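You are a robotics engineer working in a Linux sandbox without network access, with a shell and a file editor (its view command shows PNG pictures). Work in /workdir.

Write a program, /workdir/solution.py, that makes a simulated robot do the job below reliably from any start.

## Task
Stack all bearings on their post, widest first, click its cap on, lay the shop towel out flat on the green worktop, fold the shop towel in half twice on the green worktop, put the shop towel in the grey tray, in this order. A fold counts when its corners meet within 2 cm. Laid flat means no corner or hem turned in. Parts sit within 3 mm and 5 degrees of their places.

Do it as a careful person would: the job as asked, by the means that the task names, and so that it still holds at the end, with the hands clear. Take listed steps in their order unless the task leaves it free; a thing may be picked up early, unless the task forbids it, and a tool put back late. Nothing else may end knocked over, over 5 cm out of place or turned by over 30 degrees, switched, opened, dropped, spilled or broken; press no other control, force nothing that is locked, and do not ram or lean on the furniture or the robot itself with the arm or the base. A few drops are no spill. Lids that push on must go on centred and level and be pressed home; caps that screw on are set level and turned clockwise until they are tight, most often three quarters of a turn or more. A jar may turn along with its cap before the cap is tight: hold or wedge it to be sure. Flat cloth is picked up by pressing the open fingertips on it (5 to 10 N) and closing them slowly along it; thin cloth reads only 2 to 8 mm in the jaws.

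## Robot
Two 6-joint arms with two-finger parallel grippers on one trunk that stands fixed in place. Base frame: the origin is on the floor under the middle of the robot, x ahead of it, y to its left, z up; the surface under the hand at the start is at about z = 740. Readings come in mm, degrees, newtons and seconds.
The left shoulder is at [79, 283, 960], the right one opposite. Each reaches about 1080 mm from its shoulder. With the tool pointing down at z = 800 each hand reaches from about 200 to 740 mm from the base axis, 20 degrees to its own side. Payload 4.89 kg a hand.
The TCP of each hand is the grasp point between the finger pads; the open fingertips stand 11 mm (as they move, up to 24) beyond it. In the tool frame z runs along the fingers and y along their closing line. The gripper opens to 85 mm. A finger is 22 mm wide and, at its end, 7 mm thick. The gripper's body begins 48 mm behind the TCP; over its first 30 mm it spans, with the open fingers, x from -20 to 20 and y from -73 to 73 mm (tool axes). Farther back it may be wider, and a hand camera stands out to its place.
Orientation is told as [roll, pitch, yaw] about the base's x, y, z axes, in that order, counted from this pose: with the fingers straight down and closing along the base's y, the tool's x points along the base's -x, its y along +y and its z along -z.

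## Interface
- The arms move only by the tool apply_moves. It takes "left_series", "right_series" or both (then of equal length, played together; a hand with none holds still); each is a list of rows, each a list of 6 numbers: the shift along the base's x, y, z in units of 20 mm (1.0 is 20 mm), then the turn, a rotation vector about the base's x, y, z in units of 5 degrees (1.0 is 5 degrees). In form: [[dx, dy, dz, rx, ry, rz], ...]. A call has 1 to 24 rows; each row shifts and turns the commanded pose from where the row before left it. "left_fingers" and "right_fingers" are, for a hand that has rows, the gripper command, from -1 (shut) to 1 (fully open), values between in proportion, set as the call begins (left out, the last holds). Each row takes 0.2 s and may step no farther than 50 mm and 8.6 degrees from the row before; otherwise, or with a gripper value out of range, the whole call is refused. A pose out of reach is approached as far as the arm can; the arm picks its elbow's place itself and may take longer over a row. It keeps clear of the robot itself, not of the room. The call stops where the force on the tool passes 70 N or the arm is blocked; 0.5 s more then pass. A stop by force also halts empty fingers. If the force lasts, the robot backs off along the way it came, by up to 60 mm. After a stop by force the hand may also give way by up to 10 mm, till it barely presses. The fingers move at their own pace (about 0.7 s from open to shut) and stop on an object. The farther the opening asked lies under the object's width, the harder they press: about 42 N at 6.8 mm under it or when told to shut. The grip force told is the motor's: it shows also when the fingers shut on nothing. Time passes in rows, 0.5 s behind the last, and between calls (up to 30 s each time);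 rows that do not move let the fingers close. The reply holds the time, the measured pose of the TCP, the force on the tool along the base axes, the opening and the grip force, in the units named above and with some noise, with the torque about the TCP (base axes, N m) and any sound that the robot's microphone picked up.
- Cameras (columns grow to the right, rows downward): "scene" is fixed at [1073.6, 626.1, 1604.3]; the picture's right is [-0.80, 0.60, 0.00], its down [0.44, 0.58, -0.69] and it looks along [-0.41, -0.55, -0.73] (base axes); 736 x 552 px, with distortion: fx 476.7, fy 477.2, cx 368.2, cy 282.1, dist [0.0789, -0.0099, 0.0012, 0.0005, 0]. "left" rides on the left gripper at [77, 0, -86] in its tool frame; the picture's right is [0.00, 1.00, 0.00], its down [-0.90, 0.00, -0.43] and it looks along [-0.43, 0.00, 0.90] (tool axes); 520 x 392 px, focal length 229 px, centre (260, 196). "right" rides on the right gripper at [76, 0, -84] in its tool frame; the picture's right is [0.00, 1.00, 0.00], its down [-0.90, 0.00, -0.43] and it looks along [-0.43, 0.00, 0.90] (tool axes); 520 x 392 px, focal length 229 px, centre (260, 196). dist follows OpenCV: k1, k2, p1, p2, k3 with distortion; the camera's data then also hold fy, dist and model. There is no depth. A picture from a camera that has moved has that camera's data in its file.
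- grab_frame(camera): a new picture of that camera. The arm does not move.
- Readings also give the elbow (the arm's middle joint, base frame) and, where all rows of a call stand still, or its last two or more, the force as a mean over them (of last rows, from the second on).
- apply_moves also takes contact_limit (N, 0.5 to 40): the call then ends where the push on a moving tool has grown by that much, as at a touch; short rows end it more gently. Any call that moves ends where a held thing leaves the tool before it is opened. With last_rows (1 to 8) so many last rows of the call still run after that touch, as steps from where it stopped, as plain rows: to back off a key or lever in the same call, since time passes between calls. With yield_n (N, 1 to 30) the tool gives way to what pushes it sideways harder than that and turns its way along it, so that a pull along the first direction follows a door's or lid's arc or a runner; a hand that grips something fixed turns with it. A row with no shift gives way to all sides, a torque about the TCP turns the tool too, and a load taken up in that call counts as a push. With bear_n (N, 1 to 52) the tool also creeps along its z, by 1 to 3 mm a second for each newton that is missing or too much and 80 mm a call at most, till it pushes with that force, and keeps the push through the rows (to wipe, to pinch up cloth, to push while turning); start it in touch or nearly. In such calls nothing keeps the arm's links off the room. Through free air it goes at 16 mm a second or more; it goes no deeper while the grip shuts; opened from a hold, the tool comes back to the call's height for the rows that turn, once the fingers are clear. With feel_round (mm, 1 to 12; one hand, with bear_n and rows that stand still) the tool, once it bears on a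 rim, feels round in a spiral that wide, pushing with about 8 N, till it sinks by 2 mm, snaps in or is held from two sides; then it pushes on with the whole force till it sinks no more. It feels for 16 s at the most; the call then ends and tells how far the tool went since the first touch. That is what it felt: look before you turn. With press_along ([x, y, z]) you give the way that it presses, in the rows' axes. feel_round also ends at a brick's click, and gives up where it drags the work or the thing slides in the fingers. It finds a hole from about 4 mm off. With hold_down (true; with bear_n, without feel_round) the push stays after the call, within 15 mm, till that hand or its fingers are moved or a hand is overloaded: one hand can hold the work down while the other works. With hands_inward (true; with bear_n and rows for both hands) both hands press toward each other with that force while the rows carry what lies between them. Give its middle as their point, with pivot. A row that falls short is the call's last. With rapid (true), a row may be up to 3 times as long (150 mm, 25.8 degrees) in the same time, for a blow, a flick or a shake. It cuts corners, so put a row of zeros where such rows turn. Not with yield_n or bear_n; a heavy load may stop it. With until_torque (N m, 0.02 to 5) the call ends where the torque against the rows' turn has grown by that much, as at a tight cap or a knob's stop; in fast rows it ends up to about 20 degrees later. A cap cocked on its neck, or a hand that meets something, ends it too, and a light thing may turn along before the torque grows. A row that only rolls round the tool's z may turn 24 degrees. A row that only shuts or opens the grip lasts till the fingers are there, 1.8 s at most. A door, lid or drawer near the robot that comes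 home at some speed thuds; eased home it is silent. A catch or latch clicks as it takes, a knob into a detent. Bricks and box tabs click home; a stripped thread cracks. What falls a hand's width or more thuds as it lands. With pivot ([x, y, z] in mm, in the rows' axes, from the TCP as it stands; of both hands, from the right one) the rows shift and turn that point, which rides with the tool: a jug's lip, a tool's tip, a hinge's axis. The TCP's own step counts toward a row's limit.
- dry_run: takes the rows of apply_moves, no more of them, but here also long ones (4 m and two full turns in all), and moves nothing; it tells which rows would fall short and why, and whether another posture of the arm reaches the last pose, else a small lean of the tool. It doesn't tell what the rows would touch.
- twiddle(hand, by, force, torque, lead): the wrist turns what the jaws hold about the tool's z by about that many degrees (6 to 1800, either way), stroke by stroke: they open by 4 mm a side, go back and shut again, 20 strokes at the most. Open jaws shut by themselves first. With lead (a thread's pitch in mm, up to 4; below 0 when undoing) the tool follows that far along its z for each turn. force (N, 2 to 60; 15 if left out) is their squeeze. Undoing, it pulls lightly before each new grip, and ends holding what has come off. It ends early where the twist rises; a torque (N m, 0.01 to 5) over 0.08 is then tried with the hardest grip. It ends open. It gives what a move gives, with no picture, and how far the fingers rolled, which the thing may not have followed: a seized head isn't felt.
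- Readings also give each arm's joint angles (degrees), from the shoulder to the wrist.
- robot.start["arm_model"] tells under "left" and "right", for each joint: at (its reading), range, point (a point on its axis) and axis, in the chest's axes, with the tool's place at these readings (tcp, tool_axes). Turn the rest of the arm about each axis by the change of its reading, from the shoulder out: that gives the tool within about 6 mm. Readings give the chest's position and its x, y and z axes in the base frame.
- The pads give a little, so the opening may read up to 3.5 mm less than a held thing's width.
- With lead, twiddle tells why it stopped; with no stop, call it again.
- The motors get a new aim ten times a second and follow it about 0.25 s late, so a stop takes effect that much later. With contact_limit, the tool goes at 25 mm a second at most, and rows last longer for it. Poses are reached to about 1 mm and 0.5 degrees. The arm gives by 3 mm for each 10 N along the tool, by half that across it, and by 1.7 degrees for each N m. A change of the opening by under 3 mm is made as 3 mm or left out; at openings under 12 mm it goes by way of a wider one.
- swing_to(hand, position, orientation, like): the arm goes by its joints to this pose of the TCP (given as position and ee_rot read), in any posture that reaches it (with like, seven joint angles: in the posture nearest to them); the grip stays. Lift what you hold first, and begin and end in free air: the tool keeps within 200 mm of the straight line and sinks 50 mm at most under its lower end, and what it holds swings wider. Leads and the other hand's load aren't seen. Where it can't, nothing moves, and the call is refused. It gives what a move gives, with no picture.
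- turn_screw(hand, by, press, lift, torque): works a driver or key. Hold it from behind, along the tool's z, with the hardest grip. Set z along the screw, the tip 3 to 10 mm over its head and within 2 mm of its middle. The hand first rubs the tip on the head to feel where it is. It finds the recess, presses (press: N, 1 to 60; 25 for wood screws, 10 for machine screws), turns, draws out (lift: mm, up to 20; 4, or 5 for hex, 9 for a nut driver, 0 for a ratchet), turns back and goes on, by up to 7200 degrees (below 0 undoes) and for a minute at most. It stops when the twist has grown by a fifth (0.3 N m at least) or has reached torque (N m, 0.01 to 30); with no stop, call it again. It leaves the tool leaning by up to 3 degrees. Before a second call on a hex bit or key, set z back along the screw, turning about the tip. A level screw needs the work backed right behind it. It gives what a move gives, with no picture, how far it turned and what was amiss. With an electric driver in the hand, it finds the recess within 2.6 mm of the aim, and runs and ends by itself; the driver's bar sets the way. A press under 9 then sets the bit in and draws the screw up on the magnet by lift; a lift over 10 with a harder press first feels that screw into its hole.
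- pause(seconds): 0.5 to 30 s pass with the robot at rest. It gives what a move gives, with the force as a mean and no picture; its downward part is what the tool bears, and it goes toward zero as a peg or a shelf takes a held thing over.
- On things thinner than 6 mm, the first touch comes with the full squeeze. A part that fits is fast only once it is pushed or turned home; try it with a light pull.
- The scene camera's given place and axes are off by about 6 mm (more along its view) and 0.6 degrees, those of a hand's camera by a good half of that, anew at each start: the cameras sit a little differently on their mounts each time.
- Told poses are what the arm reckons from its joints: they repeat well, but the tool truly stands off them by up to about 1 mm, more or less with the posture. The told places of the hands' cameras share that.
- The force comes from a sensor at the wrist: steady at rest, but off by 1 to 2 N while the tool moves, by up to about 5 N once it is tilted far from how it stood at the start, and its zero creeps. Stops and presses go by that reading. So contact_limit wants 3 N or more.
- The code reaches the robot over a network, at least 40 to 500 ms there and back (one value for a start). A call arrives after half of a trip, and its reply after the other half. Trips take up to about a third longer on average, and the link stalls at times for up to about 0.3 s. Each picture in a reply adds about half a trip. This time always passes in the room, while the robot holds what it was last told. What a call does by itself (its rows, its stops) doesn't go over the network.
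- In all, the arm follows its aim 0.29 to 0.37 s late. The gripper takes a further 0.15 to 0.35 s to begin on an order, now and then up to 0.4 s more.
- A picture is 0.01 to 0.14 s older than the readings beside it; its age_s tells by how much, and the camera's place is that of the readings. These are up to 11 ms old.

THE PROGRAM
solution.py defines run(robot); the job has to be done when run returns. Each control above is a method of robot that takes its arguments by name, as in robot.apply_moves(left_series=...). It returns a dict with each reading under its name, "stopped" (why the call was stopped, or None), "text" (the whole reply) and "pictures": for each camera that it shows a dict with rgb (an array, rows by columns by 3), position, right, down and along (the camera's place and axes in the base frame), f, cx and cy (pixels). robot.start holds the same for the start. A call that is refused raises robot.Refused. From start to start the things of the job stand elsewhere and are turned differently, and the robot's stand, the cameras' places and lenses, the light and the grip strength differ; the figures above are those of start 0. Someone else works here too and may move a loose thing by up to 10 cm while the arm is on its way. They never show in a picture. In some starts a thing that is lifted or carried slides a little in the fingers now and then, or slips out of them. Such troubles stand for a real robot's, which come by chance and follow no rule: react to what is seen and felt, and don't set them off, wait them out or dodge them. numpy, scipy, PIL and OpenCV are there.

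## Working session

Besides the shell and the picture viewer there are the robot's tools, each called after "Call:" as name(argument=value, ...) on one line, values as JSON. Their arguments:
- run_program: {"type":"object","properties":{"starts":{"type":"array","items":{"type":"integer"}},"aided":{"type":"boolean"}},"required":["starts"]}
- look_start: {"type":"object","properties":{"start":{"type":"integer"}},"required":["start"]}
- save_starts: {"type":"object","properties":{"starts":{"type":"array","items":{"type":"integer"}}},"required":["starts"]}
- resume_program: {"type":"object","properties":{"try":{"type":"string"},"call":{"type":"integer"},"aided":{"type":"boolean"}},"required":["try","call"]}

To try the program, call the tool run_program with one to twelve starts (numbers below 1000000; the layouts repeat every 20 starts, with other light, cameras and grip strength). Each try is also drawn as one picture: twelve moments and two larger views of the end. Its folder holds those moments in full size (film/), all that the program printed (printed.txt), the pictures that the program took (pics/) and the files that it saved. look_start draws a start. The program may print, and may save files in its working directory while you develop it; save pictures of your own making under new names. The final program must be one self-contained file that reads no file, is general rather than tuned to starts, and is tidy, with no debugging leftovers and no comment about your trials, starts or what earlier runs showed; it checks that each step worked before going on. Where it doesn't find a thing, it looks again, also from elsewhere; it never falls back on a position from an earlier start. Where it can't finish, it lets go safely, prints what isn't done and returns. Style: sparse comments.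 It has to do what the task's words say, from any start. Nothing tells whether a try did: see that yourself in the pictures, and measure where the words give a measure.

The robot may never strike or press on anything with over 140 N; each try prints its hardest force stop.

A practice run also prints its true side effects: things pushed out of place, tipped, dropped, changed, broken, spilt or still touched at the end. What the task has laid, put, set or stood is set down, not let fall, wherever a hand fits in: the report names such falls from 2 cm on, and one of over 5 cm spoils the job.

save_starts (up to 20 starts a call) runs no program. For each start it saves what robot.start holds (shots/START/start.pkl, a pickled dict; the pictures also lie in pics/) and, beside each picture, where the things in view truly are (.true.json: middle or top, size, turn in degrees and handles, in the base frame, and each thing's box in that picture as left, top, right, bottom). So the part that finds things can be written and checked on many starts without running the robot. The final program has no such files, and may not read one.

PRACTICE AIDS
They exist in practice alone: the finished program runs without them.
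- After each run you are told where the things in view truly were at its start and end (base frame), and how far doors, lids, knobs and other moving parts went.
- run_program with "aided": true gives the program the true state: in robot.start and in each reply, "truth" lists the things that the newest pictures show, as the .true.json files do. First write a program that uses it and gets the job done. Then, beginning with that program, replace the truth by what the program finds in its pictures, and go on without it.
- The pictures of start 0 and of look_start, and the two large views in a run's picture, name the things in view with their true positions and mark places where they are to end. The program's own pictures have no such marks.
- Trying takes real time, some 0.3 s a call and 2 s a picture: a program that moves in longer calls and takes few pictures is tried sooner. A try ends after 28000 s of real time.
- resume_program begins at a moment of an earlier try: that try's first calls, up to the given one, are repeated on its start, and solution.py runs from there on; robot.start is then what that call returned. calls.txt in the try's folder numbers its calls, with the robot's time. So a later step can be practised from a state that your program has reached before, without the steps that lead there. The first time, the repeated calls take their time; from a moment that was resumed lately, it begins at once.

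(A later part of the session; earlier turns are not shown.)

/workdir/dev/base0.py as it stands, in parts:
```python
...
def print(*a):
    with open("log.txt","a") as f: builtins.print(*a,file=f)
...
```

```bash
cd /workdir && cat src/p4_stack.py dev/m52.py src/p9_main.py dev/lg.sh; cat dev/smoke2.py
```

```text
SAFE = TOP + 174
PITCH = 33.0
DOWN = [0.0, 0.0, -1.0]


class PartHand:
    """What the left hand does with small rigid parts. It holds them aslant, so that the post passes its palm."""

    def __init__(self, rig, bench):
        self.rig, self.bench = rig, bench
        self.loose = []

    @property
    def pose(self):
        return self.rig.pose("left")

    def rise(self):
        for _ in range(2):
            if self.pose[2] < SAFE - 6:
                self.rig.move({"left": at_height(self.pose, SAFE)})

    def go(self, p, opening=None):
        """Up, across above the post, and down."""
        self.rise()
        if not self.rig.travel({"left": at_height(p, max(p[2], SAFE))}, opening and {"left": opening}):
            return False
        return p[2] > SAFE - 1 or self.rig.move({"left": p}) and self.rig.arrived({"left": p})

    def reaches(self, *poses):
        if any(abs(p[5] - self.rig.neutral_yaw("left", p)) > 165 for p in poses):
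            return False
        return self.rig.reaches({"left": [at_height(self.pose, max(SAFE, self.pose[2])), at_height(poses[0], SAFE), *poses]})

    def lower(self, p, step=2.5):
        """Goes down till something is touched; gives how far short of the pose it ended."""
        self.rig.move({"left": p}, step=step, contact_limit=5)
        return self.pose[2] - p[2]

    def press(self, force, **options):
        self.rig.stay(["left"], 6, bear_n=force, press_along=DOWN, **options)

    def look(self):
        view = self.rig.look("left")
        dbg_views("look", [view], mount=self.rig.mount)
        return view

    def holds(self, part):
        return -2.2 < self.rig.opening("left") - part.width < 1.5

    def release(self, part):
        self.rig.grip({"left": part.width + 12})
        self.rise()

    def scan(self, stands):
        """Views from high above these places."""
        return [self.look() for x, y in stands if self.go(pose((x + 39, y), SAFE + 2, pitch=22), 85)]

    def close_views(self, top, yaws=(0, -45, 45, -90, 90, -135, 135), stands=((0, PITCH), (0, 0))):
        """Views of a part from near by, one from above and one aslant."""
        for height, yaw in itertools.product((35, 90, 150), yaws):
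            poses = [by_tips(top[:2] - back * direction(yaw), top[2] + height, yaw, pitch) for back, pitch in stands]
            if all(self.bench.gap(p, 85) > 8 for p in np.linspace(poses[0], poses[-1], 3)) and self.reaches(*poses):
                if self.go(poses[0], 85):
                    return [self.look()] + [self.look() for p in poses[1:] if self.rig.move({"left": p})]
        return []

    def settled(self, found):
        """A part that lies nearly level is taken to lie on the board or the worktop."""
        floor = min((DECK, TOP), key=lambda z: abs(z - found.foot[2] - 1))
        if slant(found.normal) < 6 and abs(floor - found.foot[2] - 1) < 5:
            found.foot, found.normal = np.r_[(found.foot + found.top)[:2] / 2, floor], UP
            found.top = found.foot + found.part.height * UP
        return found

    @staticmethod
    def grasp(found, yaw, pitch, lift):
        """The pose in which the pads' lowest corners stand a little above a part's underside."""
        tool = axes(pose((0, 0), 0, yaw, pitch))
        offset = np.r_[2 * direction(yaw), lift] - tool @ (-11, 0, tip_reach(found.part.width))
        tilt = Rotation.from_rotvec(slant(found.normal) * unit(np.cross(UP, found.normal)), degrees=True).as_matrix()
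        return oriented(found.foot + tilt @ offset, tilt @ tool, yaw)

    def best_grasp(self, poses, width, post=True):
        """The reachable pose, and the opening, that keep best off the other things."""
        rated = []
        for p, spare in itertools.product(poses, (13, 7)):
            gap = min(self.bench.gap(shifted(p, dz=dz), width + spare, self.loose, post) for dz in (0, 6))
            room = min(self.bench.gap(shifted(p, dz=6), width + spare, self.loose, post), 7)
            if gap > 0.3 and p[4] < 60:
                rating = room + 0.35 * spare - 25 * abs(axes(p)[2, 1]) - 0.008 * abs(p[5]) - 0.03 * abs(p[4] - 25)
                rated.append((rating + self.chance.normal(0, 0.3), p, width + spare))
        for _, p, opening in sorted(rated, key=lambda entry: -entry[0])[:30]:
            if self.reaches(p):
                return p, opening
        return None

    def take(self, part, p, opening, still_there):
        """Goes down round a part, makes sure that it has not been moved, and lifts it."""
        if not self.go(shifted(p, dz=32), opening):
            return False
        short = self.lower(p, step=4)
        shift = still_there(self.look()) if short < 3.5 else None
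        dbg("   take", part.name, p, opening, "short", short, "shift", shift)
        if shift is not None:
            if short > 0.8 or norm(shift) > 1.2:
                self.rig.move({"left": shifted(self.pose, *shift, dz=1.0 * (short > 0.8))})
            self.rig.stay(["left"], 2, {"left": 0})
            if self.holds(part):
                self.rise()
                if self.holds(part):
                    return True
        self.rig.grip({"left": max(opening, self.rig.opening("left") + 6)})
        self.rise()
        return False

    def set_down(self, part, p):
        if self.go(shifted(p, dz=14)):
            self.lower(shifted(p, dz=-12))
        self.release(part)


class StackJob(PartHand):
    """Stacks the bearings on the post and clicks the cap on."""

    def __init__(self, rig, bench):
        super().__init__(rig, bench)
        self.chance = np.random.default_rng(2)

    def stands(self, misses):
        x, y = self.bench.board.centre
        if misses < 2:
            return [(x + dx + 25 * misses, y - 40 * misses) for dx in (-70, 60, 200)]
        near = max(self.bench.front + 110, 320)
        return [(sx, y + dy) for dy, way in ((110, 1), (-60, -1), (-260, 1)) for sx in np.linspace(near, 800, 4)[::way]]

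    def seat(self, part):
        below = BEARINGS if part is CAP else BEARINGS[:BEARINGS.index(part)]
        return self.bench.post + sum(bearing.height for bearing in below) * UP

    def find_bearing(self, part, misses):
        """Tells the loose bearings apart from afar, then measures the wanted one from near by."""
        bench, parts = self.bench, BEARINGS[BEARINGS.index(part):]
        views = self.scan(self.stands(misses))
        bench.find_post(views)
        reach = np.array((240, 190) if misses < 2 else (620, 460))
        spots = [spot for spot in round_spots(views, np.maximum(bench.board.centre - reach, (bench.front - 20, -999)),
                                              bench.board.centre + reach, len(parts) + 4 + 3 * misses)
                 if norm(spot - bench.post[:2]) > 46 and outside(bench.worktop, spot) < 10]
        fits = [[fit_face(views, p, [*spot, bench.floor(spot) / 2 + DECK / 2 + p.height], (1.5, 3, 0.25), rounds=8)
                 for spot in spots] for p in parts]
        scores = np.array([[fit.score for fit in row] for row in fits])
        found = {i: fits[i][j] for i, j in zip(*linear_sum_assignment(-scores)) if scores[i, j] > 0.62}
        dbg("survey", part.name, self.rig.state["clock"], [(f.part.name[:3], f.top.round(), round(f.score, 2)) for f in found.values()])
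        self.loose = [(f.top, f.part.width / 2 + 1.5, f.top[2] + 3) for i, f in found.items() if i]
        caps = [cap_patch(view, np.r_[bench.board.centre, DECK + 8], 300) for view in views]
        self.loose += [(cap.place, 16, DECK + 22) for cap in caps if cap]
        views = self.close_views(found[0].top) if 0 in found else []
        if not views:
            return None
        fits = [fit_face(views, p, found[0].top, (1.2, 3, 0.15), found[0].normal, 16) for p in parts[:3]]
        dbg_fit("close", fits[0], [round(f.score, 2) for f in fits])
        if fits[0].score < max(0.7, *(fit.score - 0.02 for fit in fits)):
            return None
        return self.settled(fits[0])

    def take_bearing(self, found, on_post=False):
        def still_there(view):
            now = fit_face([view], found.part, found.top, (1.2, 1.0, 0.04), found.normal)
            dbg_fit("down", now)
            shift = (now.top - found.top)[:2]
            return shift if now.score > 0.68 and norm(shift) < 4 else None

        yaws = (0, -30, 30) if on_post else range(-180, 166, 15)
        grasp = self.best_grasp([self.grasp(found, yaw, PITCH, 1.8) for yaw in yaws], found.part.width, not on_post)
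        return grasp and self.take(found.part, *grasp, still_there)

    def bring(self, part, lift, locate):
        """Carries a held part to just above the post; gives a pose for each height of its underside, or None."""
        bench = self.bench
        level = Item(part=part, foot=np.zeros(3), normal=UP)
        above = self.grasp(level, 0, PITCH, lift)
        for aside in ((95, 0), (80, 60), (20, 110)):
            if not self.go(at_height(shifted(above, *(bench.post[:2] + aside)), SAFE)) or not self.holds(part):
                return None
            view = self.look()
            held = locate(view, self.pose[:3] - above[:3] + part.height * UP)
            if held is None:
                return None
            grasped = axes(self.pose).T @ ((held.top + held.foot) / 2 - self.pose[:3])
            view.hide(held.top, part.width / 2 + 3)
            if bench.find_post([view]):
                break
        else:
            return None

        def at(height):
            return placed(above, grasped, np.r_[bench.post[:2], height + part.height / 2])

        return at if self.go(at(bench.post[2] + POST.tip + 10)) and self.holds(part) else None

    def comes_off(self, unloaded):
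        """Lifts the held part off the post; if the post comes along, sets that down again instead."""
        start = self.pose
        self.rig.move({"left": [shifted(start, dz=10)] * 4}, step=3)
        if self.rig.force("left")[2] < unloaded - 6:
            self.rig.move({"left": start}, step=3)
            return False
        self.rise()
        return True

    def thread(self, part):
        """Lowers the held bearing over the post onto its step; True if it was let go of there."""
        def locate(view, top):
            held = fit_face([view], part, top, (2.0, 1.0, 0.1), rounds=16)
            dbg_fit("held", held, held.top - top)
            return held if held.score > 0.68 and slant(held.normal) < 25 else None

        bench = self.bench
        for _ in range(3):
            at = self.bring(part, 1.8, locate)
            if not at:
                break
            seat, unloaded = self.seat(part)[2], self.rig.force("left")[2]
            self.lower(at(seat + part.height + 5), step=5)
            view = self.look()
            post, clarity = fit_post([view], bench.post, 1.0)
            held = locate(view, np.r_[bench.post[:2], self.pose[2] - at(0)[2] + part.height]) if self.holds(part) else None
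            dbg("   over", post - bench.post, clarity, self.pose[2] - at(seat + part.height + 5)[2])
            if held and clarity > 0.08:
                aim = np.clip((post - held.top)[:2], -2, 2) + (self.pose - at(0))[:2]
                dbg("   aim", aim)
                self.rig.move({"left": at_height(shifted(at(0), *aim), self.pose[2])})
                if self.lower(shifted(at(seat - 5), *aim)) > 7.5 and self.holds(part):
                    self.press(8, feel_round=3)
                dbg("   seated", self.pose[2] - at(seat)[2])
            seated = held and clarity > 0.08 and -4 < self.pose[2] - at(seat)[2] < part.height + 2
            if seated or not self.comes_off(unloaded):
                self.release(part)
                return True
        self.put_aside(part)
        return False

    def free_place(self):
        """The place on the board that is farthest from all things."""
        board = self.bench.board
        places = board.centre + np.array(list(itertools.product(range(-120, 121, 15), range(-60, 61, 15)))) @ board.axes
        things = [*self.loose, (self.bench.post, 110, 0)]
        return max(places, key=lambda xy: min(-outside(board, xy), *(norm(xy - p[:2]) - r for p, r, _ in things)))

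    def put_aside(self, part):
        if self.rig.opening("left") > 8:
            spot = Item(part=part, foot=np.r_[self.free_place(), DECK], normal=UP)
            self.set_down(part, self.grasp(spot, 0, PITCH, 3))
        self.rise()

    def on_post(self, part, likely):
        """The bearing as it sits on the post, or None if it is not there."""
        post = self.bench.post
        stands = [by_tips(post[:2] + (dx, 0), post[2] + POST.tip + 28, 0, PITCH) for dx in (0, 85)]
        views = [self.look() for p in stands if self.go(p, 85)]
        fits = [fit_face(views, part, self.seat(part) + (part.height + rise) * UP, (0.8, 2.5, 0.1))
                for rise in (0, part.height / 2, part.height)]
        found = max(fits, key=lambda fit: fit.score)
        dbg_fit("on post", found, found.foot - self.seat(part), [round(f.score, 2) for f in fits])
        return found if found.score > (0.6 if likely else 0.8) and norm((found.top - post)[:2]) < 5 else None

    def stack(self, part):
        misses, found, carried = 0, None, False
        for _ in range(10):
            stuck = found is not None
            found = found or self.find_bearing(part, misses)
            misses = 0 if found else misses + 1
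            if misses > 3:
                break
            taken = bool(found and self.take_bearing(found, stuck))
            carried |= taken
            likely = self.thread(part) if taken else stuck or carried and misses == 3
            found = self.on_post(part, likely) if taken or likely else None
            if found and abs(found.foot[2] + 1 - self.seat(part)[2]) < 4.5 and slant(found.normal) < 9:
                return
        raise Unfinished(f"the {part.name} is not on the post")

    def find_cap(self, misses):
        bench = self.bench
        self.loose = []
        views = self.scan(self.stands(misses))
        bench.find_post(views)
        patches = [cap_patch(view, np.r_[bench.board.centre, DECK + 6], 900) for view in views]
        places = [patch.place for patch in patches if patch and outside(bench.worktop, patch.place) < 15]
        views = self.close_views(places[0] + 10 * UP) if places else []
        level = [np.r_[direction(angle), 0] for angle in range(0, 180, 45)]
        cap = views and fit_cap(views, places[0], 25, [UP, *level])
        if cap and slant(cap.normal) > 50:
            yaws = sorted((wrap(heading(cap.normal) + off, 180) + half for off in (0, 25, -25) for half in (0, 180, -180)), key=abs)
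            views += self.close_views(cap.centre, yaws, ((50, 0),))
            cap = fit_cap(views, cap.centre, 20, [cap.normal])
        if not cap or cap.misfit > 3.5:
            return None
        if slant(cap.normal) < 42 and abs(outside(bench.board, cap.centre)) > 16:
            cap = fit_cap(views, np.r_[cap.centre[:2], bench.floor(cap.centre) + CAP.height / 2], 20, upright=True) or cap
        if slant(cap.normal) > 78:
            cap = cap_at(np.r_[cap.centre[:2], bench.floor(cap.centre) + CAP.width / 2], unit(cap.normal * (1, 1, 0)))
        cap = closed_end_first(views, cap)
        dbg_fit("cap", cap, cap.misfit)
        return cap

    def take_cap(self, cap, poses):
        def still_there(view):
            now = fit_cap([view], cap.centre, 5, [cap.normal])
            return now and np.clip((now.centre - cap.centre)[:2], -2, 2)

        grasp = self.best_grasp(poses, CAP.width + 2)
        return grasp and self.take(CAP, *grasp, still_there) and grasp[0].tolist()

    def turn_cap(self, cap):
        """Gives the cap a quarter turn toward standing upright, or first moves it to where there is room for that."""
        place, upside_down = self.free_place(), slant(cap.normal) > 130
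        grasped = np.array([-2, 0, tip_reach(CAP.width)])
        towards = heading(cap.normal)
        if slant(cap.normal) > 172 or abs(slant(cap.normal) - 90) < 12:
            yaws = range(-180, 166, 15) if upside_down else (towards - 360, towards, towards + 360)
            if self.take_cap(cap, [placed(pose((0, 0), 0, yaw, 55), grasped, cap.centre + 0.5 * UP) for yaw in yaws]):
                centre = np.r_[place, DECK + (CAP.width if upside_down else CAP.height) / 2]
                ends = [placed(pose((0, 0), 0, yaw, -35), grasped, centre) for yaw in (-90, 90, -60, 60, -120, 120, 180, 0)]
                end = next((p for p in ends if self.bench.gap(shifted(p, dz=8), 36) > 5 and self.reaches(p)), ends[0])
                return self.set_down(CAP, end)
            if norm(cap.centre[:2] - place) < 25:
                return None
        yaws = range(-180, 166, 15) if slant(cap.normal) > 172 else towards + np.arange(-360, 361, 180)
        grasped = np.array([0, 0, tip_reach(CAP.width) - 3])
        start = self.take_cap(cap, [placed(pose((0, 0), 0, yaw), grasped, cap.centre) for yaw in yaws])
        if start:
            self.set_down(CAP, placed(pose((0, 0), 0, 90 * np.sign(start[5] + 1e-6)), grasped, np.r_[place, DECK + 12]))

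    def click_on(self):
        """Sets the held cap on the pin and presses it home; True if it was heard to snap."""
        rig, seat = self.rig, self.seat(CAP)[2]
        for _ in range(3):
            at = self.bring(CAP, 5, held_cap)
            if not at:
                break
            rig.sounds, unloaded = "", rig.force("left")[2]
            short = self.lower(at(seat - 4), step=2) - 4
            on_pin = fit_post([self.look()], self.bench.post, 1.0)[1] > 0.08 and short > -3.5
            if on_pin and short > 4 and "snap" not in rig.sounds:
                self.press(10, feel_round=4)
            if "snap" in rig.sounds or on_pin and self.pose[2] - at(seat)[2] < 4 or not self.comes_off(unloaded):
                self.press(18)
                self.release(CAP)
                return "snap" in rig.sounds
        self.put_aside(CAP)
        return False

    def cap_on_post(self):
        post = self.bench.post
        stands = [by_tips(post[:2] + (dx, 0), post[2] + POST.tip + 45, 0, pitch) for dx, pitch in ((0, PITCH), (-20, 0))]
        cap = fit_cap([self.look() for p in stands if self.go(p, 85)], self.seat(CAP) + 12 * UP, 25)
        dbg_if(cap, "   cap on post", cap and cap.foot - self.seat(CAP), cap and slant(cap.normal))
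        return cap if cap and norm((cap.centre - post)[:2]) < 6 else None

    def push_cap(self):
        """Presses on the cap with the shut fingertips till it is heard to snap or seen to be home."""
        top = self.seat(CAP) + CAP.height * UP
        for force in (25, 35, 45):
            if self.go(by_tips(top, top[2] + 22, 0), 1):
                self.lower(by_tips(top, top[2] - 3, 0))
                self.press(force)
            cap = self.cap_on_post()
            if not cap or "snap" in self.rig.sounds or cap.foot[2] - self.seat(CAP)[2] < 4:
                return bool(cap)
        raise Unfinished("the cap does not click on")

    def cap(self):
        misses = 0
        for _ in range(12):
            cap = self.find_cap(misses)
            misses = 0 if cap else misses + 1
            if misses > 3:
                break
            if cap and slant(cap.normal) > 42:
                self.turn_cap(cap)
            elif cap and self.take_cap(cap, [self.grasp(self.settled(cap), yaw, PITCH, 5) for yaw in range(-180, 166, 15)]):
                if slant(cap.normal) > 0:
                    self.put_aside(CAP)
                    continue
                snapped = self.click_on()
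                if self.cap_on_post() and (snapped or self.push_cap()):
                    return
        raise Unfinished("the cap is not on the post")
RIGID = [(555,-615),(588,-467),(523,-551)]
def run(robot):
    import traceback
    dbg(time.time()); dbg_truth(robot.start)
    rig = Rig(robot)
    t = TRUTH.get('grey tray', {}); t = np.array(t.get('top', t.get('centre', [0, 0]))[:2])
    try:
        bench = find_bench(rig)
        if any(norm(t - r) < 6 for r in RIGID):
            job = StackJob(rig, bench)
            for part in BEARINGS: job.stack(part)
            job.cap(); job.rise()
            dbg('STACKED', rig.state['clock'], time.time())
            bench = find_bench(rig)
            Spreader(rig, bench).survey()
        else:
            spreader, folder = Spreader(rig, bench), Folder(rig, bench)
            cloth = spreader.flatten(6); dbg('FLAT', rig.state['clock'], time.time())
            r = folder.halve(cloth, 1); dbg('HALF', bool(r))
            r = r and folder.halve(r, 2); dbg('QUARTER', bool(r))
            r = r and folder.stow(r); dbg('STOWED', r)
    except Exception as e:
        dbg('UNFINISHED', traceback.format_exc())
    dbg('END', rig.state['clock'], time.time())


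def stack_and_cap(rig):
    job = StackJob(rig, find_bench(rig))
    for part in BEARINGS:
        job.stack(part)
    job.cap()
    job.rise()


def put_towel_away(rig):
    """Lays the towel out, folds it twice and stows it; begins anew if a step does not come out right."""
    bench = find_bench(rig)
    spreader, folder = Spreader(rig, bench), Folder(rig, bench)
    for _ in range(6):
        half = folder.halve(spreader.flatten(14), 1)
        quarter = half and folder.halve(half[0], 2)
        if quarter and folder.stow(*quarter):
            return
        spreader.spread(spreader.survey())
    raise Unfinished("the towel is not folded in the tray")


def run(robot):
    rig = Rig(robot)
    try:
        stack_and_cap(rig)
        put_towel_away(rig)
    except (Unfinished, robot.Refused) as reason:
        print("Not done:", reason)
#!/bin/bash
# usage: lg.sh PATTERN dirs...
p=$1; shift
for d in "$@"; do echo "== $d"; grep -E "$p" $d/log.txt | sed 's/array(//g; s/np.float64(//g; s/\])/]/g; s/  */ /g; s/\. / /g; s/\.\]/]/g; s/\.,/,/g' | cut -c1-${W:-200}; done
# synthetic cloth states, to catch Python errors in the fold and transfer code
import pickle,sys,glob,numpy as np,inspect,cv2
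sys.path.insert(0,'/workdir/dev')
from fake import Fake
R='/workdir/runs/029_start%s/'%sys.argv[1]
g={}; exec(open('/workdir/solution.py').read(),g)
L=lambda f: pickle.load(open(R+f+'.pkl','rb'))[0]['views']
OV=L('overview_00')
class F(Fake):
    def grab_frame(s,camera):
        i=int(camera=='right')
        if camera=='scene': return {'truth':s.start['truth']}
        p=np.array(s.s[camera+'_position'])
        v=min(OV[i::2],key=lambda v:np.linalg.norm(v[1][:3]-p))
        return {'pictures':{camera:v[0]},'truth':s.start['truth']}
def synth(c,sx,sy):
    P=g['Plan'].__new__(g['Plan']); P.low=np.array(c)-300.; P.scale=1.0
    P.rgb=np.zeros((600,600,3),np.float32)+(110,140,112); P.seen=np.ones((600,600),bool)
    P.rgb[300-sx//2:300+sx//2,300-sy//2:300+sy//2]=(180,60,55)
    return g['Cloth'](P)
S={'size':(400,400),'c':None}
def survey(s,layers=1,place=None,views=()):
    names=[f.function for f in inspect.stack()]
    c=s.spot if place is None else place
    size={1:(400,400),2:S.get('two',(200,400)),4:(200,200)}[layers]
    if 'stow' in names: c=s.bench.tray.centre if abs(s.bench.tray.yaw)<0 else c
    return synth(c,*size)
g['ClothHands'].survey=survey
sl=g['ClothHands'].slide
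def slide(s,*a): S['two']=(400,200); return sl(s,*a)
g['ClothHands'].slide=slide
g['StackJob'].stack=lambda *a: None; g['StackJob'].cap=lambda *a: None
g['corner_seen']=lambda v,c,z: g['Item'](**{**vars(c),'shift':np.zeros(2)})
g['Bench'].find_tray=lambda *a: False
o=g['Spreader'].spread
def spread(s,c): o(s,c); s.released=[np.array([800.,30])]
g['Spreader'].spread=spread
g['run'](F(int(sys.argv[1]),[R+'survey_00.pkl']))
```

```bash
cd /workdir && W=150 dev/lg.sh "^GAPS|^FLAT|^fold|^HALF|^QUARTER|^STOWED|^END" runs/032_start{40,41,42,44,46,47,50,51,54,58} | grep -v "leg\|pinched"
```

```text
== runs/032_start40
FLAT 166.5 1798221965.19
fold 1 near [(-136, 20), (136, 20)]
GAPS fold1 [ 5 31 379 379 385 386] 0.52
GAPS smoothed1 [ 6 24 387 388 389 390] 0.52
HALF True
GAPS slid [ 6 25 388 388 391 391] 0.51
fold 2 far [(135, 20), (45, 20)]
GAPS fold2 [13 19 20 21 32 38] 0.27
GAPS smoothed2 [13 19 20 22 33 40] 0.27
QUARTER True
GAPS tray [17 27 27 49 51 61] 0.26
GAPS tray [10 19 24 59 64 66] 0.27
STOWED True
END 450.0 1798223102.66
== runs/032_start41
FLAT 192.1 1798222091.04
fold 1 near [(-136, 20), (137, 20)]
GAPS fold1 [ 34 90 375 380 380 383] 0.53
GAPS smoothed1 [ 34 90 375 380 380 383] 0.53
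HALF True
GAPS slid [ 34 88 373 381 381 381] 0.54
fold 2 far [(134, 20), (45, 20)]
GAPS fold2 [21 26 35 65 83 99] 0.28
GAPS smoothed2 [21 26 35 65 83 99] 0.28
QUARTER False
STOWED None
END 389.5 1798222850.11
== runs/032_start42
FLAT 237.8 1798222173.94
fold 1 None
fold 1 far [(-46, 20), (46, 20)]
GAPS fold1 [ 18 35 376 386 388 396] 0.51
GAPS smoothed1 [ 16 29 384 389 393 397] 0.51
HALF True
GAPS slid [ 17 29 385 390 393 397] 0.53
fold 2 far [(-45, 20), (46, 20)]
GAPS fold2 [17 38 55 65 70 74] 0.26
GAPS smoothed2 [17 36 55 65 70 75] 0.26
QUARTER True
GAPS tray [12 21 31 48 48 49] 0.28
GAPS tray [14 24 35 51 58 59] 0.29
STOWED True
END 607.5 1798223471.0
== runs/032_start44
FLAT 121.3 1798221844.88
fold 1 near [(-138, 20), (133, 20)]
GAPS fold1 [ 15 41 375 378 381 385] 0.52
GAPS smoothed1 [ 16 41 376 379 382 386] 0.52
HALF True
GAPS slid [ 17 40 375 380 381 388] 0.52
fold 2 far [(134, 20), (45, 20)]
GAPS fold2 [ 3 17 17 42 47 49] 0.26
GAPS smoothed2 [ 4 17 20 42 51 51] 0.26
QUARTER True
GAPS tray [17 18 28 50 54 58] 0.26
STOWED True
END 346.0 1798222808.36
== runs/032_start46
FLAT 128.2 1798221844.8
fold 1 near [(-135, 20), (136, 20)]
GAPS fold1 [ 47 117 366 379 381 406] 0.52
GAPS smoothed1 [ 48 117 366 381 381 407] 0.52
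HALF True
GAPS slid [ 47 117 366 381 381 408] 0.54
fold 2 far [(-47, 20), (45, 20)]
GAPS fold2 [ 13 119 122 130 176 179] 0.27
GAPS smoothed2 [ 13 119 122 130 176 179] 0.27
QUARTER True
GAPS tray [ 42 119 143 148 182 191] 0.29
STOWED False
END 348.0 1798222788.52
== runs/032_start47
FLAT 124.4 1798221869.6
fold 1 near [(-137, 20), (136, 20)]
GAPS fold1 [ 31 44 357 366 376 382] 0.52
GAPS smoothed1 [ 32 45 357 366 376 382] 0.52
HALF True
GAPS slid [ 31 44 357 367 375 382] 0.52
fold 2 far [(-46, 20), (44, 20)]
GAPS fold2 [26 33 34 35 58 63] 0.28
GAPS smoothed2 [22 25 32 48 57 63] 0.28
QUARTER True
GAPS tray [22 32 32 39 51 56] 0.28
GAPS tray [22 39 51 56 57 59] 0.29
STOWED False
END 388.2 1798222945.39
== runs/032_start50
FLAT 216.7 1798222147.11
fold 1 near [(-134, 20), (138, 20)]
fold 1 near [(-134, 20), (138, 20)]
GAPS fold1 [ 37 40 374 382 383 393] 0.54
GAPS smoothed1 [ 37 41 374 382 383 393] 0.54
HALF True
GAPS slid [ 36 40 376 383 384 394] 0.54
fold 2 far [(-45, 20), (46, 20)]
GAPS fold2 [13 13 27 30 36 38] 0.28
GAPS smoothed2 [13 13 27 29 36 38] 0.28
QUARTER True
GAPS tray [21 32 34 41 48 64] 0.29
GAPS tray [26 34 35 48 50 70] 0.3
STOWED True
END 510.8 1798223293.92
== runs/032_start51
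FLAT 127.6 1798221855.71
fold 1 None
fold 1 far [(-48, 20), (44, 20)]
fold 1 None
fold 1 far [(-48, 20), (44, 20)]
GAPS fold1 [ 15 21 381 382 390 392] 0.51
GAPS smoothed1 [ 15 20 386 388 394 395] 0.51
HALF True
GAPS slid [ 16 21 385 389 393 396] 0.53
fold 2 far [(-46, 20), (45, 20)]
GAPS fold2 [13 16 28 30 37 40] 0.27
GAPS smoothed2 [13 16 28 29 32 32] 0.27
QUARTER True
GAPS tray [19 25 35 37 46 49] 0.29
GAPS tray [20 28 40 42 61 62] 0.22
STOWED False
END 419.4 1798223006.73
== runs/032_start54
FLAT 248.0 1798222100.15
fold 1 near [(-134, 20), (136, 20)]
GAPS fold1 [ 6 21 383 383 383 384] 0.51
GAPS smoothed1 [ 5 22 385 387 387 389] 0.51
HALF True
GAPS slid [ 6 22 385 387 387 388] 0.52
fold 2 far [(134, 20), (44, 20)]
GAPS fold2 [ 6 17 23 73 75 77] 0.26
GAPS smoothed2 [ 7 18 24 73 76 77] 0.26
QUARTER True
GAPS tray [ 7 18 24 73 76 77] 0.26
GAPS tray [ 7 18 24 73 76 77] 0.26
STOWED False
END 494.1 1798222912.97
== runs/032_start58
FLAT 370.2 1798222691.43
fold 1 None
fold 1 far [(-47, 20), (45, 20)]
fold 1 None
fold 1 far [(-46, 20), (45, 20)]
GAPS fold1 [ 30 39 374 378 390 391] 0.54
GAPS smoothed1 [ 29 30 383 384 391 392] 0.54
HALF True
GAPS slid [ 30 31 384 386 392 392] 0.55
fold 2 far [(-46, 20), (44, 20)]
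GAPS fold2 [22 27 32 33 36 45] 0.29
GAPS smoothed2 [22 27 32 32 35 46] 0.29
QUARTER True
GAPS tray [26 31 31 42 49 65] 0.29
STOWED False
END 626.8 1798223479.71
```

```bash
cd /workdir && cat dev/t_fold5.py dev/t_draw.py dev/t_f2pic.py; ls runs/032_start51 | head -80; python3 - <<'E'
import pickle
o,t=pickle.load(open('/workdir/runs/032_start51/survey_03.pkl','rb'))
print(t['shop towel'])
E
```

```text
import sys,re; sys.path.insert(0,'/workdir/dev')
from t_fold3 import *
for R in sys.argv[1:]:
    A=section(R,1)
    if len(A)<5: continue
    top=np.argsort(-np.linalg.norm(A[2][1]-A[0][1],axis=1))[:2]; bot=[i for i in range(4) if i not in top]
    L=open(R+'/log.txt').read().split('\nfold 1')[-1].split('\nfold 2')[0]
    num=lambda s:[float(x) for x in re.findall(r'-?\d+\.?\d*',s)]
    tl=num([l for l in L.split('\n') if l.startswith('   tips')][0]); ld=num([l for l in L.split('\n') if l.startswith('   landed')][0].replace('float64',''))
    print(R[-11:],[a[0] for a in A[:6]])
    for k,i in enumerate(sorted(top,key=lambda i:-A[0][1][i,1])):
        j=min(bot,key=lambda j:np.linalg.norm(A[4][1][j]-A[4][1][i]))
        sx=np.sign(A[0][1][j,0]-A[0][1][i,0]); sy=1-2*k; S=np.array([sx,sy,1])
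        tp=np.array(tl[3*k:3*k+3])-(0,0,740); tq=np.array(ld[6*k+2:6*k+5])-(0,0,740)
        f=lambda v:'%4d%4d%4d'%tuple(np.round(v*S))
        print('   ','E' if i%2 else 's','z0 %2d'%A[0][1][i,2],'o%.1f'%tl[6+k],'| pinch c-tips',f(A[1][1][i]-tp),'| land c-tips',f(A[3][1][i]-tq),'| tips-bot',f(tq-A[3][1][j]*(1,1,0)),'| rel c-bot',f(A[4][1][i]-A[4][1][j]*(1,1,0)),'| drift',*['%3d'%((A[n][1][j,0]-A[0][1][j,0])*sx) for n in (1,2,3,4)],'zb',A[4][1][j,2])
import sys,re,glob,pickle; sys.path.insert(0,'/workdir/dev')
from t_fold3 import *
for R in sys.argv[1:]:
    A,B=section(R,1),section(R,2)
    F=sorted(glob.glob(R+'/draw_*.pkl'))[:4]
    if len(A)<5 or len(B)<5 or not F: continue
    top=np.argsort(-np.linalg.norm(A[2][1]-A[0][1],axis=1))[:2]
    mov=np.argsort(-np.linalg.norm(B[2][1]-B[0][1],axis=1))[:2]
    g=lambda m,t:[i for i in range(4) if (i in mov)==m and (i in top)==t][0]
    order=[g(0,0),g(0,1),g(1,1),g(1,0)]
    L=open(R+'/log.txt').read().split('\ndraw ')[1]
    C0=B[-1][1]; print(R[-7:],'At | Bt Bm Am rel At (towel frame: +x to spine)', 'open side', 'left' if C0[0,1]>float(re.findall(r'-?\d+\.?\d*',L)[1]) else 'right')
    P=np.array(ast.literal_eval(re.search(r'TRUE pinched (\[\[.*\]\])',L)[1]),float)-(0,0,741)
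    def show(tag,C,ang,hand=None,o=0):
        c,s=np.cos(np.radians(ang)),np.sin(np.radians(ang)); M=np.array([[c,s,0],[-s,c,0],[0,0,1]])
        print('   %-7s'%tag,*['%4d%4d%4d |'%tuple(M@(C[i]-C[order[0]]*(1,1,0))) for i in order[1:]], 'At-hand',M@(C[order[0]]-np.r_[hand[:2],0]) if hand is not None else '', 'hand z',hand is not None and round(hand[2]-764),'turn',round(ang),'o',o)
    show('before',C0,0); show('pinched',P,0)
    for f in F:
        d,T=pickle.load(open(f,'rb')); tool=d['views'][1][1]
        show('leg',np.array(T['shop towel']['own_corners'],float)-(0,0,741),tool[5]-90,tool,d['views'][1][2])
import sys,pickle,cv2,glob,os,numpy as np
rows=[]
for R in sys.argv[1:]:
    L=sorted(glob.glob(R+'/landed_*.pkl'))[-1]; t=os.path.getmtime(L)
    d,T=pickle.load(open(L,'rb'))
    S=[f for f in sorted(glob.glob(R+'/survey_*.pkl')) if 0.2<pickle.load(open(f,'rb'))[1]['shop towel']['lies_open']<0.3 and int(f[-6:-4])>3][0]
    e,_=pickle.load(open(S,'rb'))
    rows.append(np.hstack([cv2.resize(v[0]['rgb'],(460,346)) for v in d['views']+e['views'][:2]]))
cv2.imwrite('/workdir/pics/m.png',np.vstack(rows)[...,::-1])
calls.txt
cloth_00.jpg
cloth_01.jpg
cloth_02.jpg
cloth_03.jpg
cloth_04.jpg
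cloth_05.jpg
cloth_06.jpg
cloth_07.jpg
cloth_08.jpg
cloth_09.jpg
cloth_10.jpg
cloth_11.jpg
corners_00.pkl
corners_01.pkl
corners_02.pkl
corners_03.pkl
corners_04.pkl
draw_00.pkl
draw_01.pkl
draw_02.pkl
draw_03.pkl
draw_04.pkl
draw_05.pkl
draw_06.pkl
draw_07.pkl
film
film.png
landed_00.pkl
landed_01.pkl
log.txt
overview_00.pkl
pics
pinched_00.pkl
pinched_01.pkl
pinched_02.pkl
printed.txt
solution.py
survey_00.pkl
survey_01.pkl
survey_02.pkl
survey_03.pkl
survey_04.pkl
survey_05.pkl
survey_06.pkl
survey_07.pkl
survey_08.pkl
survey_09.pkl
survey_10.pkl
survey_11.pkl
{'name': 'shop towel', 'centre': [633.0, -84.0, 741.0], 'corners': [[826.0, -280.0, 749.0], [828.0, 96.0, 760.0], [441.0, 101.0, 744.0], [433.0, -279.0, 741.0]], 'top_z': 761.0, 'own_corners': [[826.0, -280.0, 749.0], [433.0, -279.0, 741.0], [443.0, 102.0, 761.0], [828.0, 96.0, 760.0]], 'lies_open': 0.98}
```

```bash
cd /workdir && cat dev/t_fold3.py dev/t_fold4.py; python dev/t_fold4.py runs/032_start{40,42,44,47,50,51,54,58}
```

```text
import re,sys,ast,numpy as np
np.set_printoptions(precision=0,suppress=True,linewidth=200)
def section(R,n):
    on=False; T=[]
    for l in open(R+'/log.txt'):
        if re.match(r'fold %d (near|far)'%n,l): on=True; T=[]
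        elif on and l.startswith(('HALF','QUARTER')): break
        elif on:
            m=re.match(r'\s*TRUE (\w+) (\[\[.*\]\]) [\d.]+ ([\d.]+)',l)
            if m: T.append((m[1],np.array(ast.literal_eval(m[2]),float)-(0,0,741),float(m[3])-740))
    return T
if __name__=='__main__':
  for R in sys.argv[1:]:
    A,B=section(R,1),section(R,2)
    if len(A)<5: continue
    top=np.argsort(-np.linalg.norm(A[2][1]-A[0][1],axis=1))[:2]; bot=[i for i in range(4) if i not in top]
    s=''
    for T in A[4:6]:
        C=T[1]
        for i in sorted(top,key=lambda i:-C[i,1]):
            j=min(bot,key=lambda j:np.linalg.norm(C[j]-C[i])); s+=' %s%s'%('E' if i%2 else 's',C[i]-C[j]*(1,1,0))
        s+=' top%d |'%T[2]
    print(R[-8:],'F1 top-bottom L,R',s)
    if len(B)<5: continue
    mov=np.argsort(-np.linalg.norm(B[2][1]-B[0][1],axis=1))[:2]
    g=lambda m,t:[i for i in range(4) if (i in mov)==m and (i in top)==t][0]
    Am,Bm,At,Bt=g(1,0),g(1,1),g(0,0),g(0,1); C=B[0][1]
    print('      F2 A-B before: mover',C[Am]-C[Bm],'target',C[At]-C[Bt],' after rel At: Bt,Bm,Am',*[' '.join(str(T[1][i]-T[1][At]*(1,1,0)) for i in (Bt,Bm,Am))+' top%d |'%T[2] for T in B[4:6]],'Am=','E' if Am%2 else 's')
import sys; sys.path.insert(0,'/workdir/dev')
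from t_fold3 import *
for R in sys.argv[1:]:
    A,B=section(R,1),section(R,2)
    if len(A)<5: print(R[-7:],'-'); continue
    top=np.argsort(-np.linalg.norm(A[2][1]-A[0][1],axis=1))[:2]; bot=[i for i in range(4) if i not in top]
    print(R[-7:],'F1 top-bottom L,R')
    for T in A[4:]:
        C=T[1]; s=''
        for i in sorted(top,key=lambda i:-C[i,1]):
            j=min(bot,key=lambda j:np.linalg.norm(C[j]-C[i])); s+=' %s%s/%d'%('E' if i%2 else 's',C[i]-C[j]*(1,1,0),C[j,2])
        if T[0]!='pushed': print('     %-8s'%T[0],s,'top%d'%T[2],'bot',C[bot].mean(0)[:2])
    if len(B)<5: continue
    mov=np.argsort(-np.linalg.norm(B[2][1]-B[0][1],axis=1))[:2]
    try:
      g=lambda m,t:[i for i in range(4) if (i in mov)==m and (i in top)==t][0]
      Am,Bm,At,Bt=g(1,0),g(1,1),g(0,0),g(0,1); C=B[0][1]
    except IndexError: continue
    print('   F2 A-B before: mover',C[Am]-C[Bm],'target',C[At]-C[Bt],' rel At: Bt,Bm,Am','Am=','E' if Am%2 else 's')
    for T in B[3:]:
        if T[0]!='pushed': print('     %-8s'%T[0],*[str(T[1][i]-T[1][At]*(1,1,0)) for i in (Bt,Bm,Am)],'top%d'%T[2],T[1][At])
start40 F1 top-bottom L,R
     survey    E[-27.  -6.  13.]/0 s[-5.  0. 12.]/12 top17 bot [ 824. -152.]
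     survey    E[-20.   2.  13.]/0 s[-5.  1.  6.]/9 top17 bot [ 827. -153.]
   F2 A-B before: mover [0. 5. 3.] target [  3.  21. -14.]  rel At: Bt,Bm,Am Am= E
     landed   [ -3. -20.  12.] [ 27. -18.  31.] [ 27. -20.  31.] top46 [433.  51.   0.]
     survey   [ -7. -17.   7.] [-27. -18.   0.] [ 9. -8.  4.] top35 [433.  51.   0.]
     survey   [ -7. -17.   5.] [-28. -18.   0.] [10. -7.  3.] top34 [433.  51.   0.]
start42 F1 top-bottom L,R
     survey    s[ 11. -11.  13.]/4 E[32.  9. 12.]/0 top18 bot [432. -96.]
     survey    s[ 9. -9.  9.]/0 E[26.  4. 12.]/0 top18 bot [430. -96.]
   F2 A-B before: mover [  5. -26. -12.] target [ -7. -12.  -9.]  rel At: Bt,Bm,Am Am= s
     landed   [ 8. 12. 10.] [40. 22. 34.] [49. 19. 22.] top39 [ 427. -118.    0.]
     survey   [ 7. 12.  9.] [50. 39. 29.] [70.  7. 22.] top38 [ 427. -118.    0.]
     survey   [ 8. 12.  9.] [53. 38. 26.] [71.  7. 22.] top38 [ 427. -118.    0.]
start44 F1 top-bottom L,R
     survey    s[-11.   4.   7.]/17 E[-39.   8.  11.]/0 top18 bot [ 822. -110.]
     survey    s[-12.   4.   7.]/16 E[-39.   8.  11.]/0 top17 bot [ 823. -109.]
   F2 A-B before: mover [  7.  38. -11.] target [ 6. 13. 10.]  rel At: Bt,Bm,Am Am= s
     landed   [ -5. -13.   7.] [ 26. -38.   2.] [ 25. -13.  21.] top42 [439.  82.  16.]
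     survey   [ -6. -13.   7.] [ 26. -39.   2.] [ 3. -1. 16.] top30 [440.  82.  17.]
     survey   [ -4. -15.   7.] [ 28. -41.   2.] [ 3.  2. 15.] top30 [438.  84.  15.]
start47 F1 top-bottom L,R
     survey    s[-25. -16.  16.]/8 E[-43.  10.  12.]/10 top23 bot [826. -61.]
     survey    s[-26. -16.  16.]/7 E[-44.  10.  11.]/9 top23 bot [828. -61.]
   F2 A-B before: mover [10. 43. -2.] target [-16.  25.  -9.]  rel At: Bt,Bm,Am Am= s
     landed   [ 16. -25.  16.] [ 35. -50.   4.] [ 44. -11.  38.] top39 [440. 107.   7.]
     survey   [ 18. -26.  16.] [ 36. -52.   2.] [25.  5.  4.] top32 [439. 107.   5.]
     survey   [  6. -17.  17.] [ 36. -52.   2.] [25.  4.  3.] top32 [439. 107.   5.]
start50 F1 top-bottom L,R
     survey    s[-33.   7.   2.]/16 E[-38.   8.  12.]/2 top17 bot [ 828. -145.]
     survey    s[-33.   7.   2.]/16 E[-39.   8.  12.]/1 top17 bot [ 828. -145.]
   F2 A-B before: mover [10. 38. -9.] target [ 9. 32. 14.]  rel At: Bt,Bm,Am Am= s
     landed   [-10. -32.   2.] [ 21. -26.  35.] [ 35. -20.  23.] top36 [440.  35.  16.]
     survey   [-10. -32.   2.] [  1. -26.   2.] [12. -3. 12.] top21 [440.  35.  16.]
     survey   [-10. -32.   2.] [  1. -25.   2.] [12. -2. 11.] top21 [440.  35.  16.]
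start51 F1 top-bottom L,R
     survey    E[15.  1. 10.]/13 s[19.  9.  2.]/0 top18 bot [440. -85.]
     survey    E[15. -2.  2.]/3 s[19.  7.  2.]/0 top18 bot [440. -82.]
   F2 A-B before: mover [  8. -19.  -2.] target [ -3. -16.   1.]  rel At: Bt,Bm,Am Am= E
     landed   [ 3. 16.  2.] [40. 29. 30.] [47. 28. 22.] top41 [ 432. -123.    3.]
     survey   [ 3. 16.  2.] [13. 25.  3.] [37. 10. 14.] top30 [ 432. -123.    3.]
     survey   [ 3. 16.  2.] [13. 25.  3.] [30.  4. 13.] top30 [ 432. -123.    3.]
start54 F1 top-bottom L,R
     survey    s[-5. -1. 12.]/15 E[-21.  -1.  11.]/7 top17 bot [ 823. -160.]
     survey    s[-5.  2. 10.]/11 E[-21.  -2.  11.]/6 top17 bot [ 824. -158.]
   F2 A-B before: mover [-1. 21. -5.] target [2. 6. 1.]  rel At: Bt,Bm,Am Am= s
     landed   [-3. -5. 10.] [ 13. -31.  37.] [ 23. -25.  32.] top38 [433.  37.  10.]
     survey   [-2. -6. 10.] [ -1. -23.   7.] [73.  0.  6.] top37 [433.  37.  11.]
     survey   [-3. -6. 10.] [ -1. -23.   6.] [73.  0.  6.] top37 [433.  37.  11.]
start58 F1 top-bottom L,R
     survey    s[29. -3.  2.]/9 E[34. 14. 12.]/0 top16 bot [ 440. -136.]
     survey    s[29. -1.  2.]/9 E[25.  7. 13.]/0 top15 bot [ 440. -136.]
   F2 A-B before: mover [  7. -26. -13.] target [ -1. -30.   7.]  rel At: Bt,Bm,Am Am= s
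     landed   [ 0. 30.  2.] [39. 25. 35.] [53. 14. 31.] top37 [ 431. -170.    9.]
     survey   [-1. 31.  2.] [20. 25.  2.] [34.  7. 17.] top22 [ 431. -170.    9.]
     survey   [-1. 31.  2.] [20. 24.  2.] [34.  6. 17.] top22 [ 431. -170.    9.]
```

```bash
cd /workdir && python dev/t_fold5.py runs/032_start{40,41,42,44,46,47,50,51,54,58}; python dev/t_draw.py runs/032_start{40,44,50,51,58}
```

```text
032_start40 ['seen', 'pinched', 'seen', 'landed', 'survey', 'survey']
    E z0  0 o2.3 | pinch c-tips   -4  -5  -1 | land c-tips    4  -6  -2 | tips-bot  -35  -8  22 | rel c-bot  -27  -6  13 | drift   0   0   0   0 zb 0.0
    s z0  0 o2.0 | pinch c-tips   -4  -4   0 | land c-tips    3  -3  -1 | tips-bot  -27 -10  21 | rel c-bot   -5   0  12 | drift  -6  -6  -5  -5 zb 12.0
032_start41 ['seen', 'pinched', 'seen', 'landed', 'survey', 'survey']
    E z0 17 o2.1 | pinch c-tips   -1   0  19 | land c-tips    5   5  17 | tips-bot  -49 -13  21 | rel c-bot  -34  -1   3 | drift   0   0   9   9 zb 1.0
    s z0  0 o1.5 | pinch c-tips    2   2  -2 | land c-tips  -52   4 -19 | tips-bot  -37 -14  21 | rel c-bot  -89 -10   2 | drift  -2  -2  -3  -3 zb 15.0
032_start42 ['seen', 'pinched', 'seen', 'landed', 'survey', 'survey']
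    s z0  0 o2.4 | pinch c-tips   -3  -3  -3 | land c-tips    5  -7  -4 | tips-bot  -35 -18  21 | rel c-bot  -11 -11  13 | drift   0  -1  -1  -1 zb 4.0
    E z0  0 o2.0 | pinch c-tips    0   0  -1 | land c-tips    0  -1   0 | tips-bot  -43 -19  21 | rel c-bot  -32  -9  12 | drift  -2   2   2   2 zb 0.0
032_start44 ['seen', 'pinched', 'seen', 'landed', 'survey', 'survey']
    s z0  4 o1.6 | pinch c-tips    2   0   9 | land c-tips    1   3   8 | tips-bot  -32  -5  22 | rel c-bot  -11   4   7 | drift  -4  -4  -2   0 zb 17.0
    E z0  0 o2.4 | pinch c-tips    0   1  -1 | land c-tips    0  -1  -1 | tips-bot  -46 -16  21 | rel c-bot  -39  -8  11 | drift   0   0   0   1 zb 0.0
032_start46 ['seen', 'pinched', 'seen', 'landed', 'survey', 'survey']
    s z0  0 o1.5 | pinch c-tips    2   2   0 | land c-tips  -88  12 -20 | tips-bot  -28  -6  22 | rel c-bot -116   6   2 | drift  -2  -4  -5  -5 zb 16.0
    E z0  0 o2.3 | pinch c-tips    2   3  -1 | land c-tips   -1   1  -2 | tips-bot  -45 -22  22 | rel c-bot  -44 -14  12 | drift  -1   2   5   6 zb 3.0
032_start47 ['seen', 'pinched', 'seen', 'landed', 'survey', 'survey']
    s z0  0 o2.4 | pinch c-tips    1   1  -2 | land c-tips    0   1  -1 | tips-bot  -44 -15  22 | rel c-bot  -25 -16  16 | drift  -1   0   1   1 zb 8.0
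    E z0  0 o1.6 | pinch c-tips    5   5   0 | land c-tips   -3   4   0 | tips-bot  -47 -17  21 | rel c-bot  -43 -10  12 | drift   0   0   0  -1 zb 10.0
032_start50 ['seen', 'pinched', 'seen', 'landed', 'survey', 'survey']
    s z0  5 o2.0 | pinch c-tips    0  -1   1 | land c-tips    1   0   0 | tips-bot  -36 -11  21 | rel c-bot  -33   7   2 | drift   0   0   0   0 zb 16.0
    E z0  1 o2.3 | pinch c-tips    1   1   0 | land c-tips    0   0   0 | tips-bot  -43 -15  21 | rel c-bot  -38  -8  12 | drift   0   0   5   5 zb 2.0
032_start51 ['seen', 'pinched', 'seen', 'landed', 'survey', 'survey']
    E z0 21 o1.6 | pinch c-tips   -2  -1  19 | land c-tips    5   4  18 | tips-bot  -33  -5  22 | rel c-bot  -15   1  10 | drift  -1  -1  -1  -1 zb 13.0
    s z0 10 o1.9 | pinch c-tips   -1   0   7 | land c-tips    2   2   6 | tips-bot  -39 -23  21 | rel c-bot  -19  -9   2 | drift  -1  -1  -1  -1 zb 0.0
032_start54 ['seen', 'pinched', 'seen', 'landed', 'survey', 'survey']
    s z0  6 o2.0 | pinch c-tips    3   3  11 | land c-tips    0   6  10 | tips-bot  -29 -11  22 | rel c-bot   -5  -1  12 | drift  -5  -6  -5  -2 zb 15.0
    E z0  4 o2.0 | pinch c-tips    2   2  14 | land c-tips    1   7  14 | tips-bot  -35 -13  21 | rel c-bot  -21   1  11 | drift   0   2   2   2 zb 7.0
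032_start58 ['seen', 'pinched', 'seen', 'landed', 'survey', 'survey']
    s z0  9 o1.9 | pinch c-tips   -1   0   8 | land c-tips    2   1   7 | tips-bot  -45 -18  22 | rel c-bot  -29  -3   2 | drift   0   0   0   0 zb 9.0
    E z0  0 o1.9 | pinch c-tips   -2  -1  -1 | land c-tips    3  -4  -1 | tips-bot  -42 -20  21 | rel c-bot  -34 -14  12 | drift   0   0   0   0 zb 0.0
start40 At | Bt Bm Am rel At (towel frame: +x to spine) open side left
   before    -7 -17   5 |  -28 -18   0 |   10  -7   3 | At-hand  hand z False turn 0 o 0
   pinched   -7 -17   5 |  -27 -18   0 |   14  -5   2 | At-hand  hand z False turn 0 o 0
   leg        3 -16   5 |   -8 -24   0 |   24  10   2 | At-hand [-181.    9.    0.] hand z 30 turn -84 o 4.0
   leg        0 -16   4 |  -11 -17   0 |   32   4   2 | At-hand [-164.   71.    0.] hand z 60 turn -84 o 4.0
   leg        5 -16   6 |   -7 -15   0 |   42   4  11 | At-hand [-160.   89.    0.] hand z 66 turn -84 o 4.0
   leg       13 -20  16 |    0 -18  25 |   50   9   4 | At-hand [-182.   88.    6.] hand z 22 turn -84 o 4.0
start44 At | Bt Bm Am rel At (towel frame: +x to spine) open side left
   before    -4 -15   7 |   28 -41   2 |    3   2  15 | At-hand  hand z False turn 0 o 0
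   pinched   -4 -15   7 |   32 -42   2 |    7   5  11 | At-hand  hand z False turn 0 o 0
   leg        3 -15   7 |   49 -20   2 |    5  12   8 | At-hand [-168.   25.   14.] hand z 30 turn -99 o 7.3
   leg        0 -15   7 |   42 -33   2 |   10  11   6 | At-hand [-153.   71.   14.] hand z 61 turn -100 o 7.3
   leg       -1 -16   6 |   33 -40  21 |   11   4   5 | At-hand [-143.   95.   12.] hand z 65 turn -100 o 7.3
   leg       -3 -15  11 |   41 -37   6 |   11   7  11 | At-hand [-161.   92.   20.] hand z 22 turn -100 o 7.3
start50 At | Bt Bm Am rel At (towel frame: +x to spine) open side left
   before   -10 -32   2 |    1 -25   2 |   12  -2  11 | At-hand  hand z False turn 0 o 0
   pinched  -11 -33   2 |    1 -26   2 |   17   0   7 | At-hand  hand z False turn 0 o 0
   leg       15 -30   2 |   21 -12   2 |   15  30   7 | At-hand [-181.  -35.   16.] hand z 30 turn -95 o 4.3
   leg        1 -34   2 |   15 -20   2 |   28  21   6 | At-hand [-177.   44.   16.] hand z 60 turn -96 o 3.9
   leg       -8 -32   1 |   11 -25   2 |   33  10  11 | At-hand [-157.   99.   15.] hand z 66 turn -95 o 3.9
   leg      -10 -30  11 |   10 -26   6 |   35  15   7 | At-hand [-171.  100.   22.] hand z 22 turn -95 o 3.9
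start51 At | Bt Bm Am rel At (towel frame: +x to spine) open side right
   before     3  16   2 |   13  25   3 |   30   4  13 | At-hand  hand z False turn 0 o 0
   pinched    3  16   2 |   13  25   3 |   30   3  13 | At-hand  hand z False turn 0 o 0
   leg      -11  13   2 |  -11  27   3 |   18  25  13 | At-hand [ -35. -172.    3.] hand z 30 turn -94 o 3.7
   leg        0  17   2 |   12  29   3 |   38  11  13 | At-hand [-135. -123.    3.] hand z 60 turn -94 o 3.7
   leg        1  16   2 |   18  27   8 |   27   5  34 | At-hand [-147. -106.    3.] hand z 66 turn -94 o 3.7
   leg        1  19   6 |   23  28   7 |   45   2  15 | At-hand [-176. -100.    7.] hand z 22 turn -94 o 4.0
start58 At | Bt Bm Am rel At (towel frame: +x to spine) open side right
   before    -1  31   2 |   20  24   2 |   34   6  17 | At-hand  hand z False turn 0 o 0
   pinched   -1  31   2 |   22  24   1 |   35   3  12 | At-hand  hand z False turn 0 o 0
   leg      -25  18   2 |   -5  32   1 |   18  28  12 | At-hand [ -15. -152.    9.] hand z 31 turn -109 o 11.1
   leg       10  29   2 |   28  13   2 |   43 -29  10 | At-hand [-192.  -16.    9.] hand z 59 turn -80 o 11.5
   leg        0  31   2 |   25  24   2 |   47 -11  14 | At-hand [-178.  -88.    9.] hand z 66 turn -80 o 11.5
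   leg       -8  29  29 |    5  22   8 |   34 -17  13 | At-hand [-174.  -86.   29.] hand z 22 turn -80 o 11.5
```

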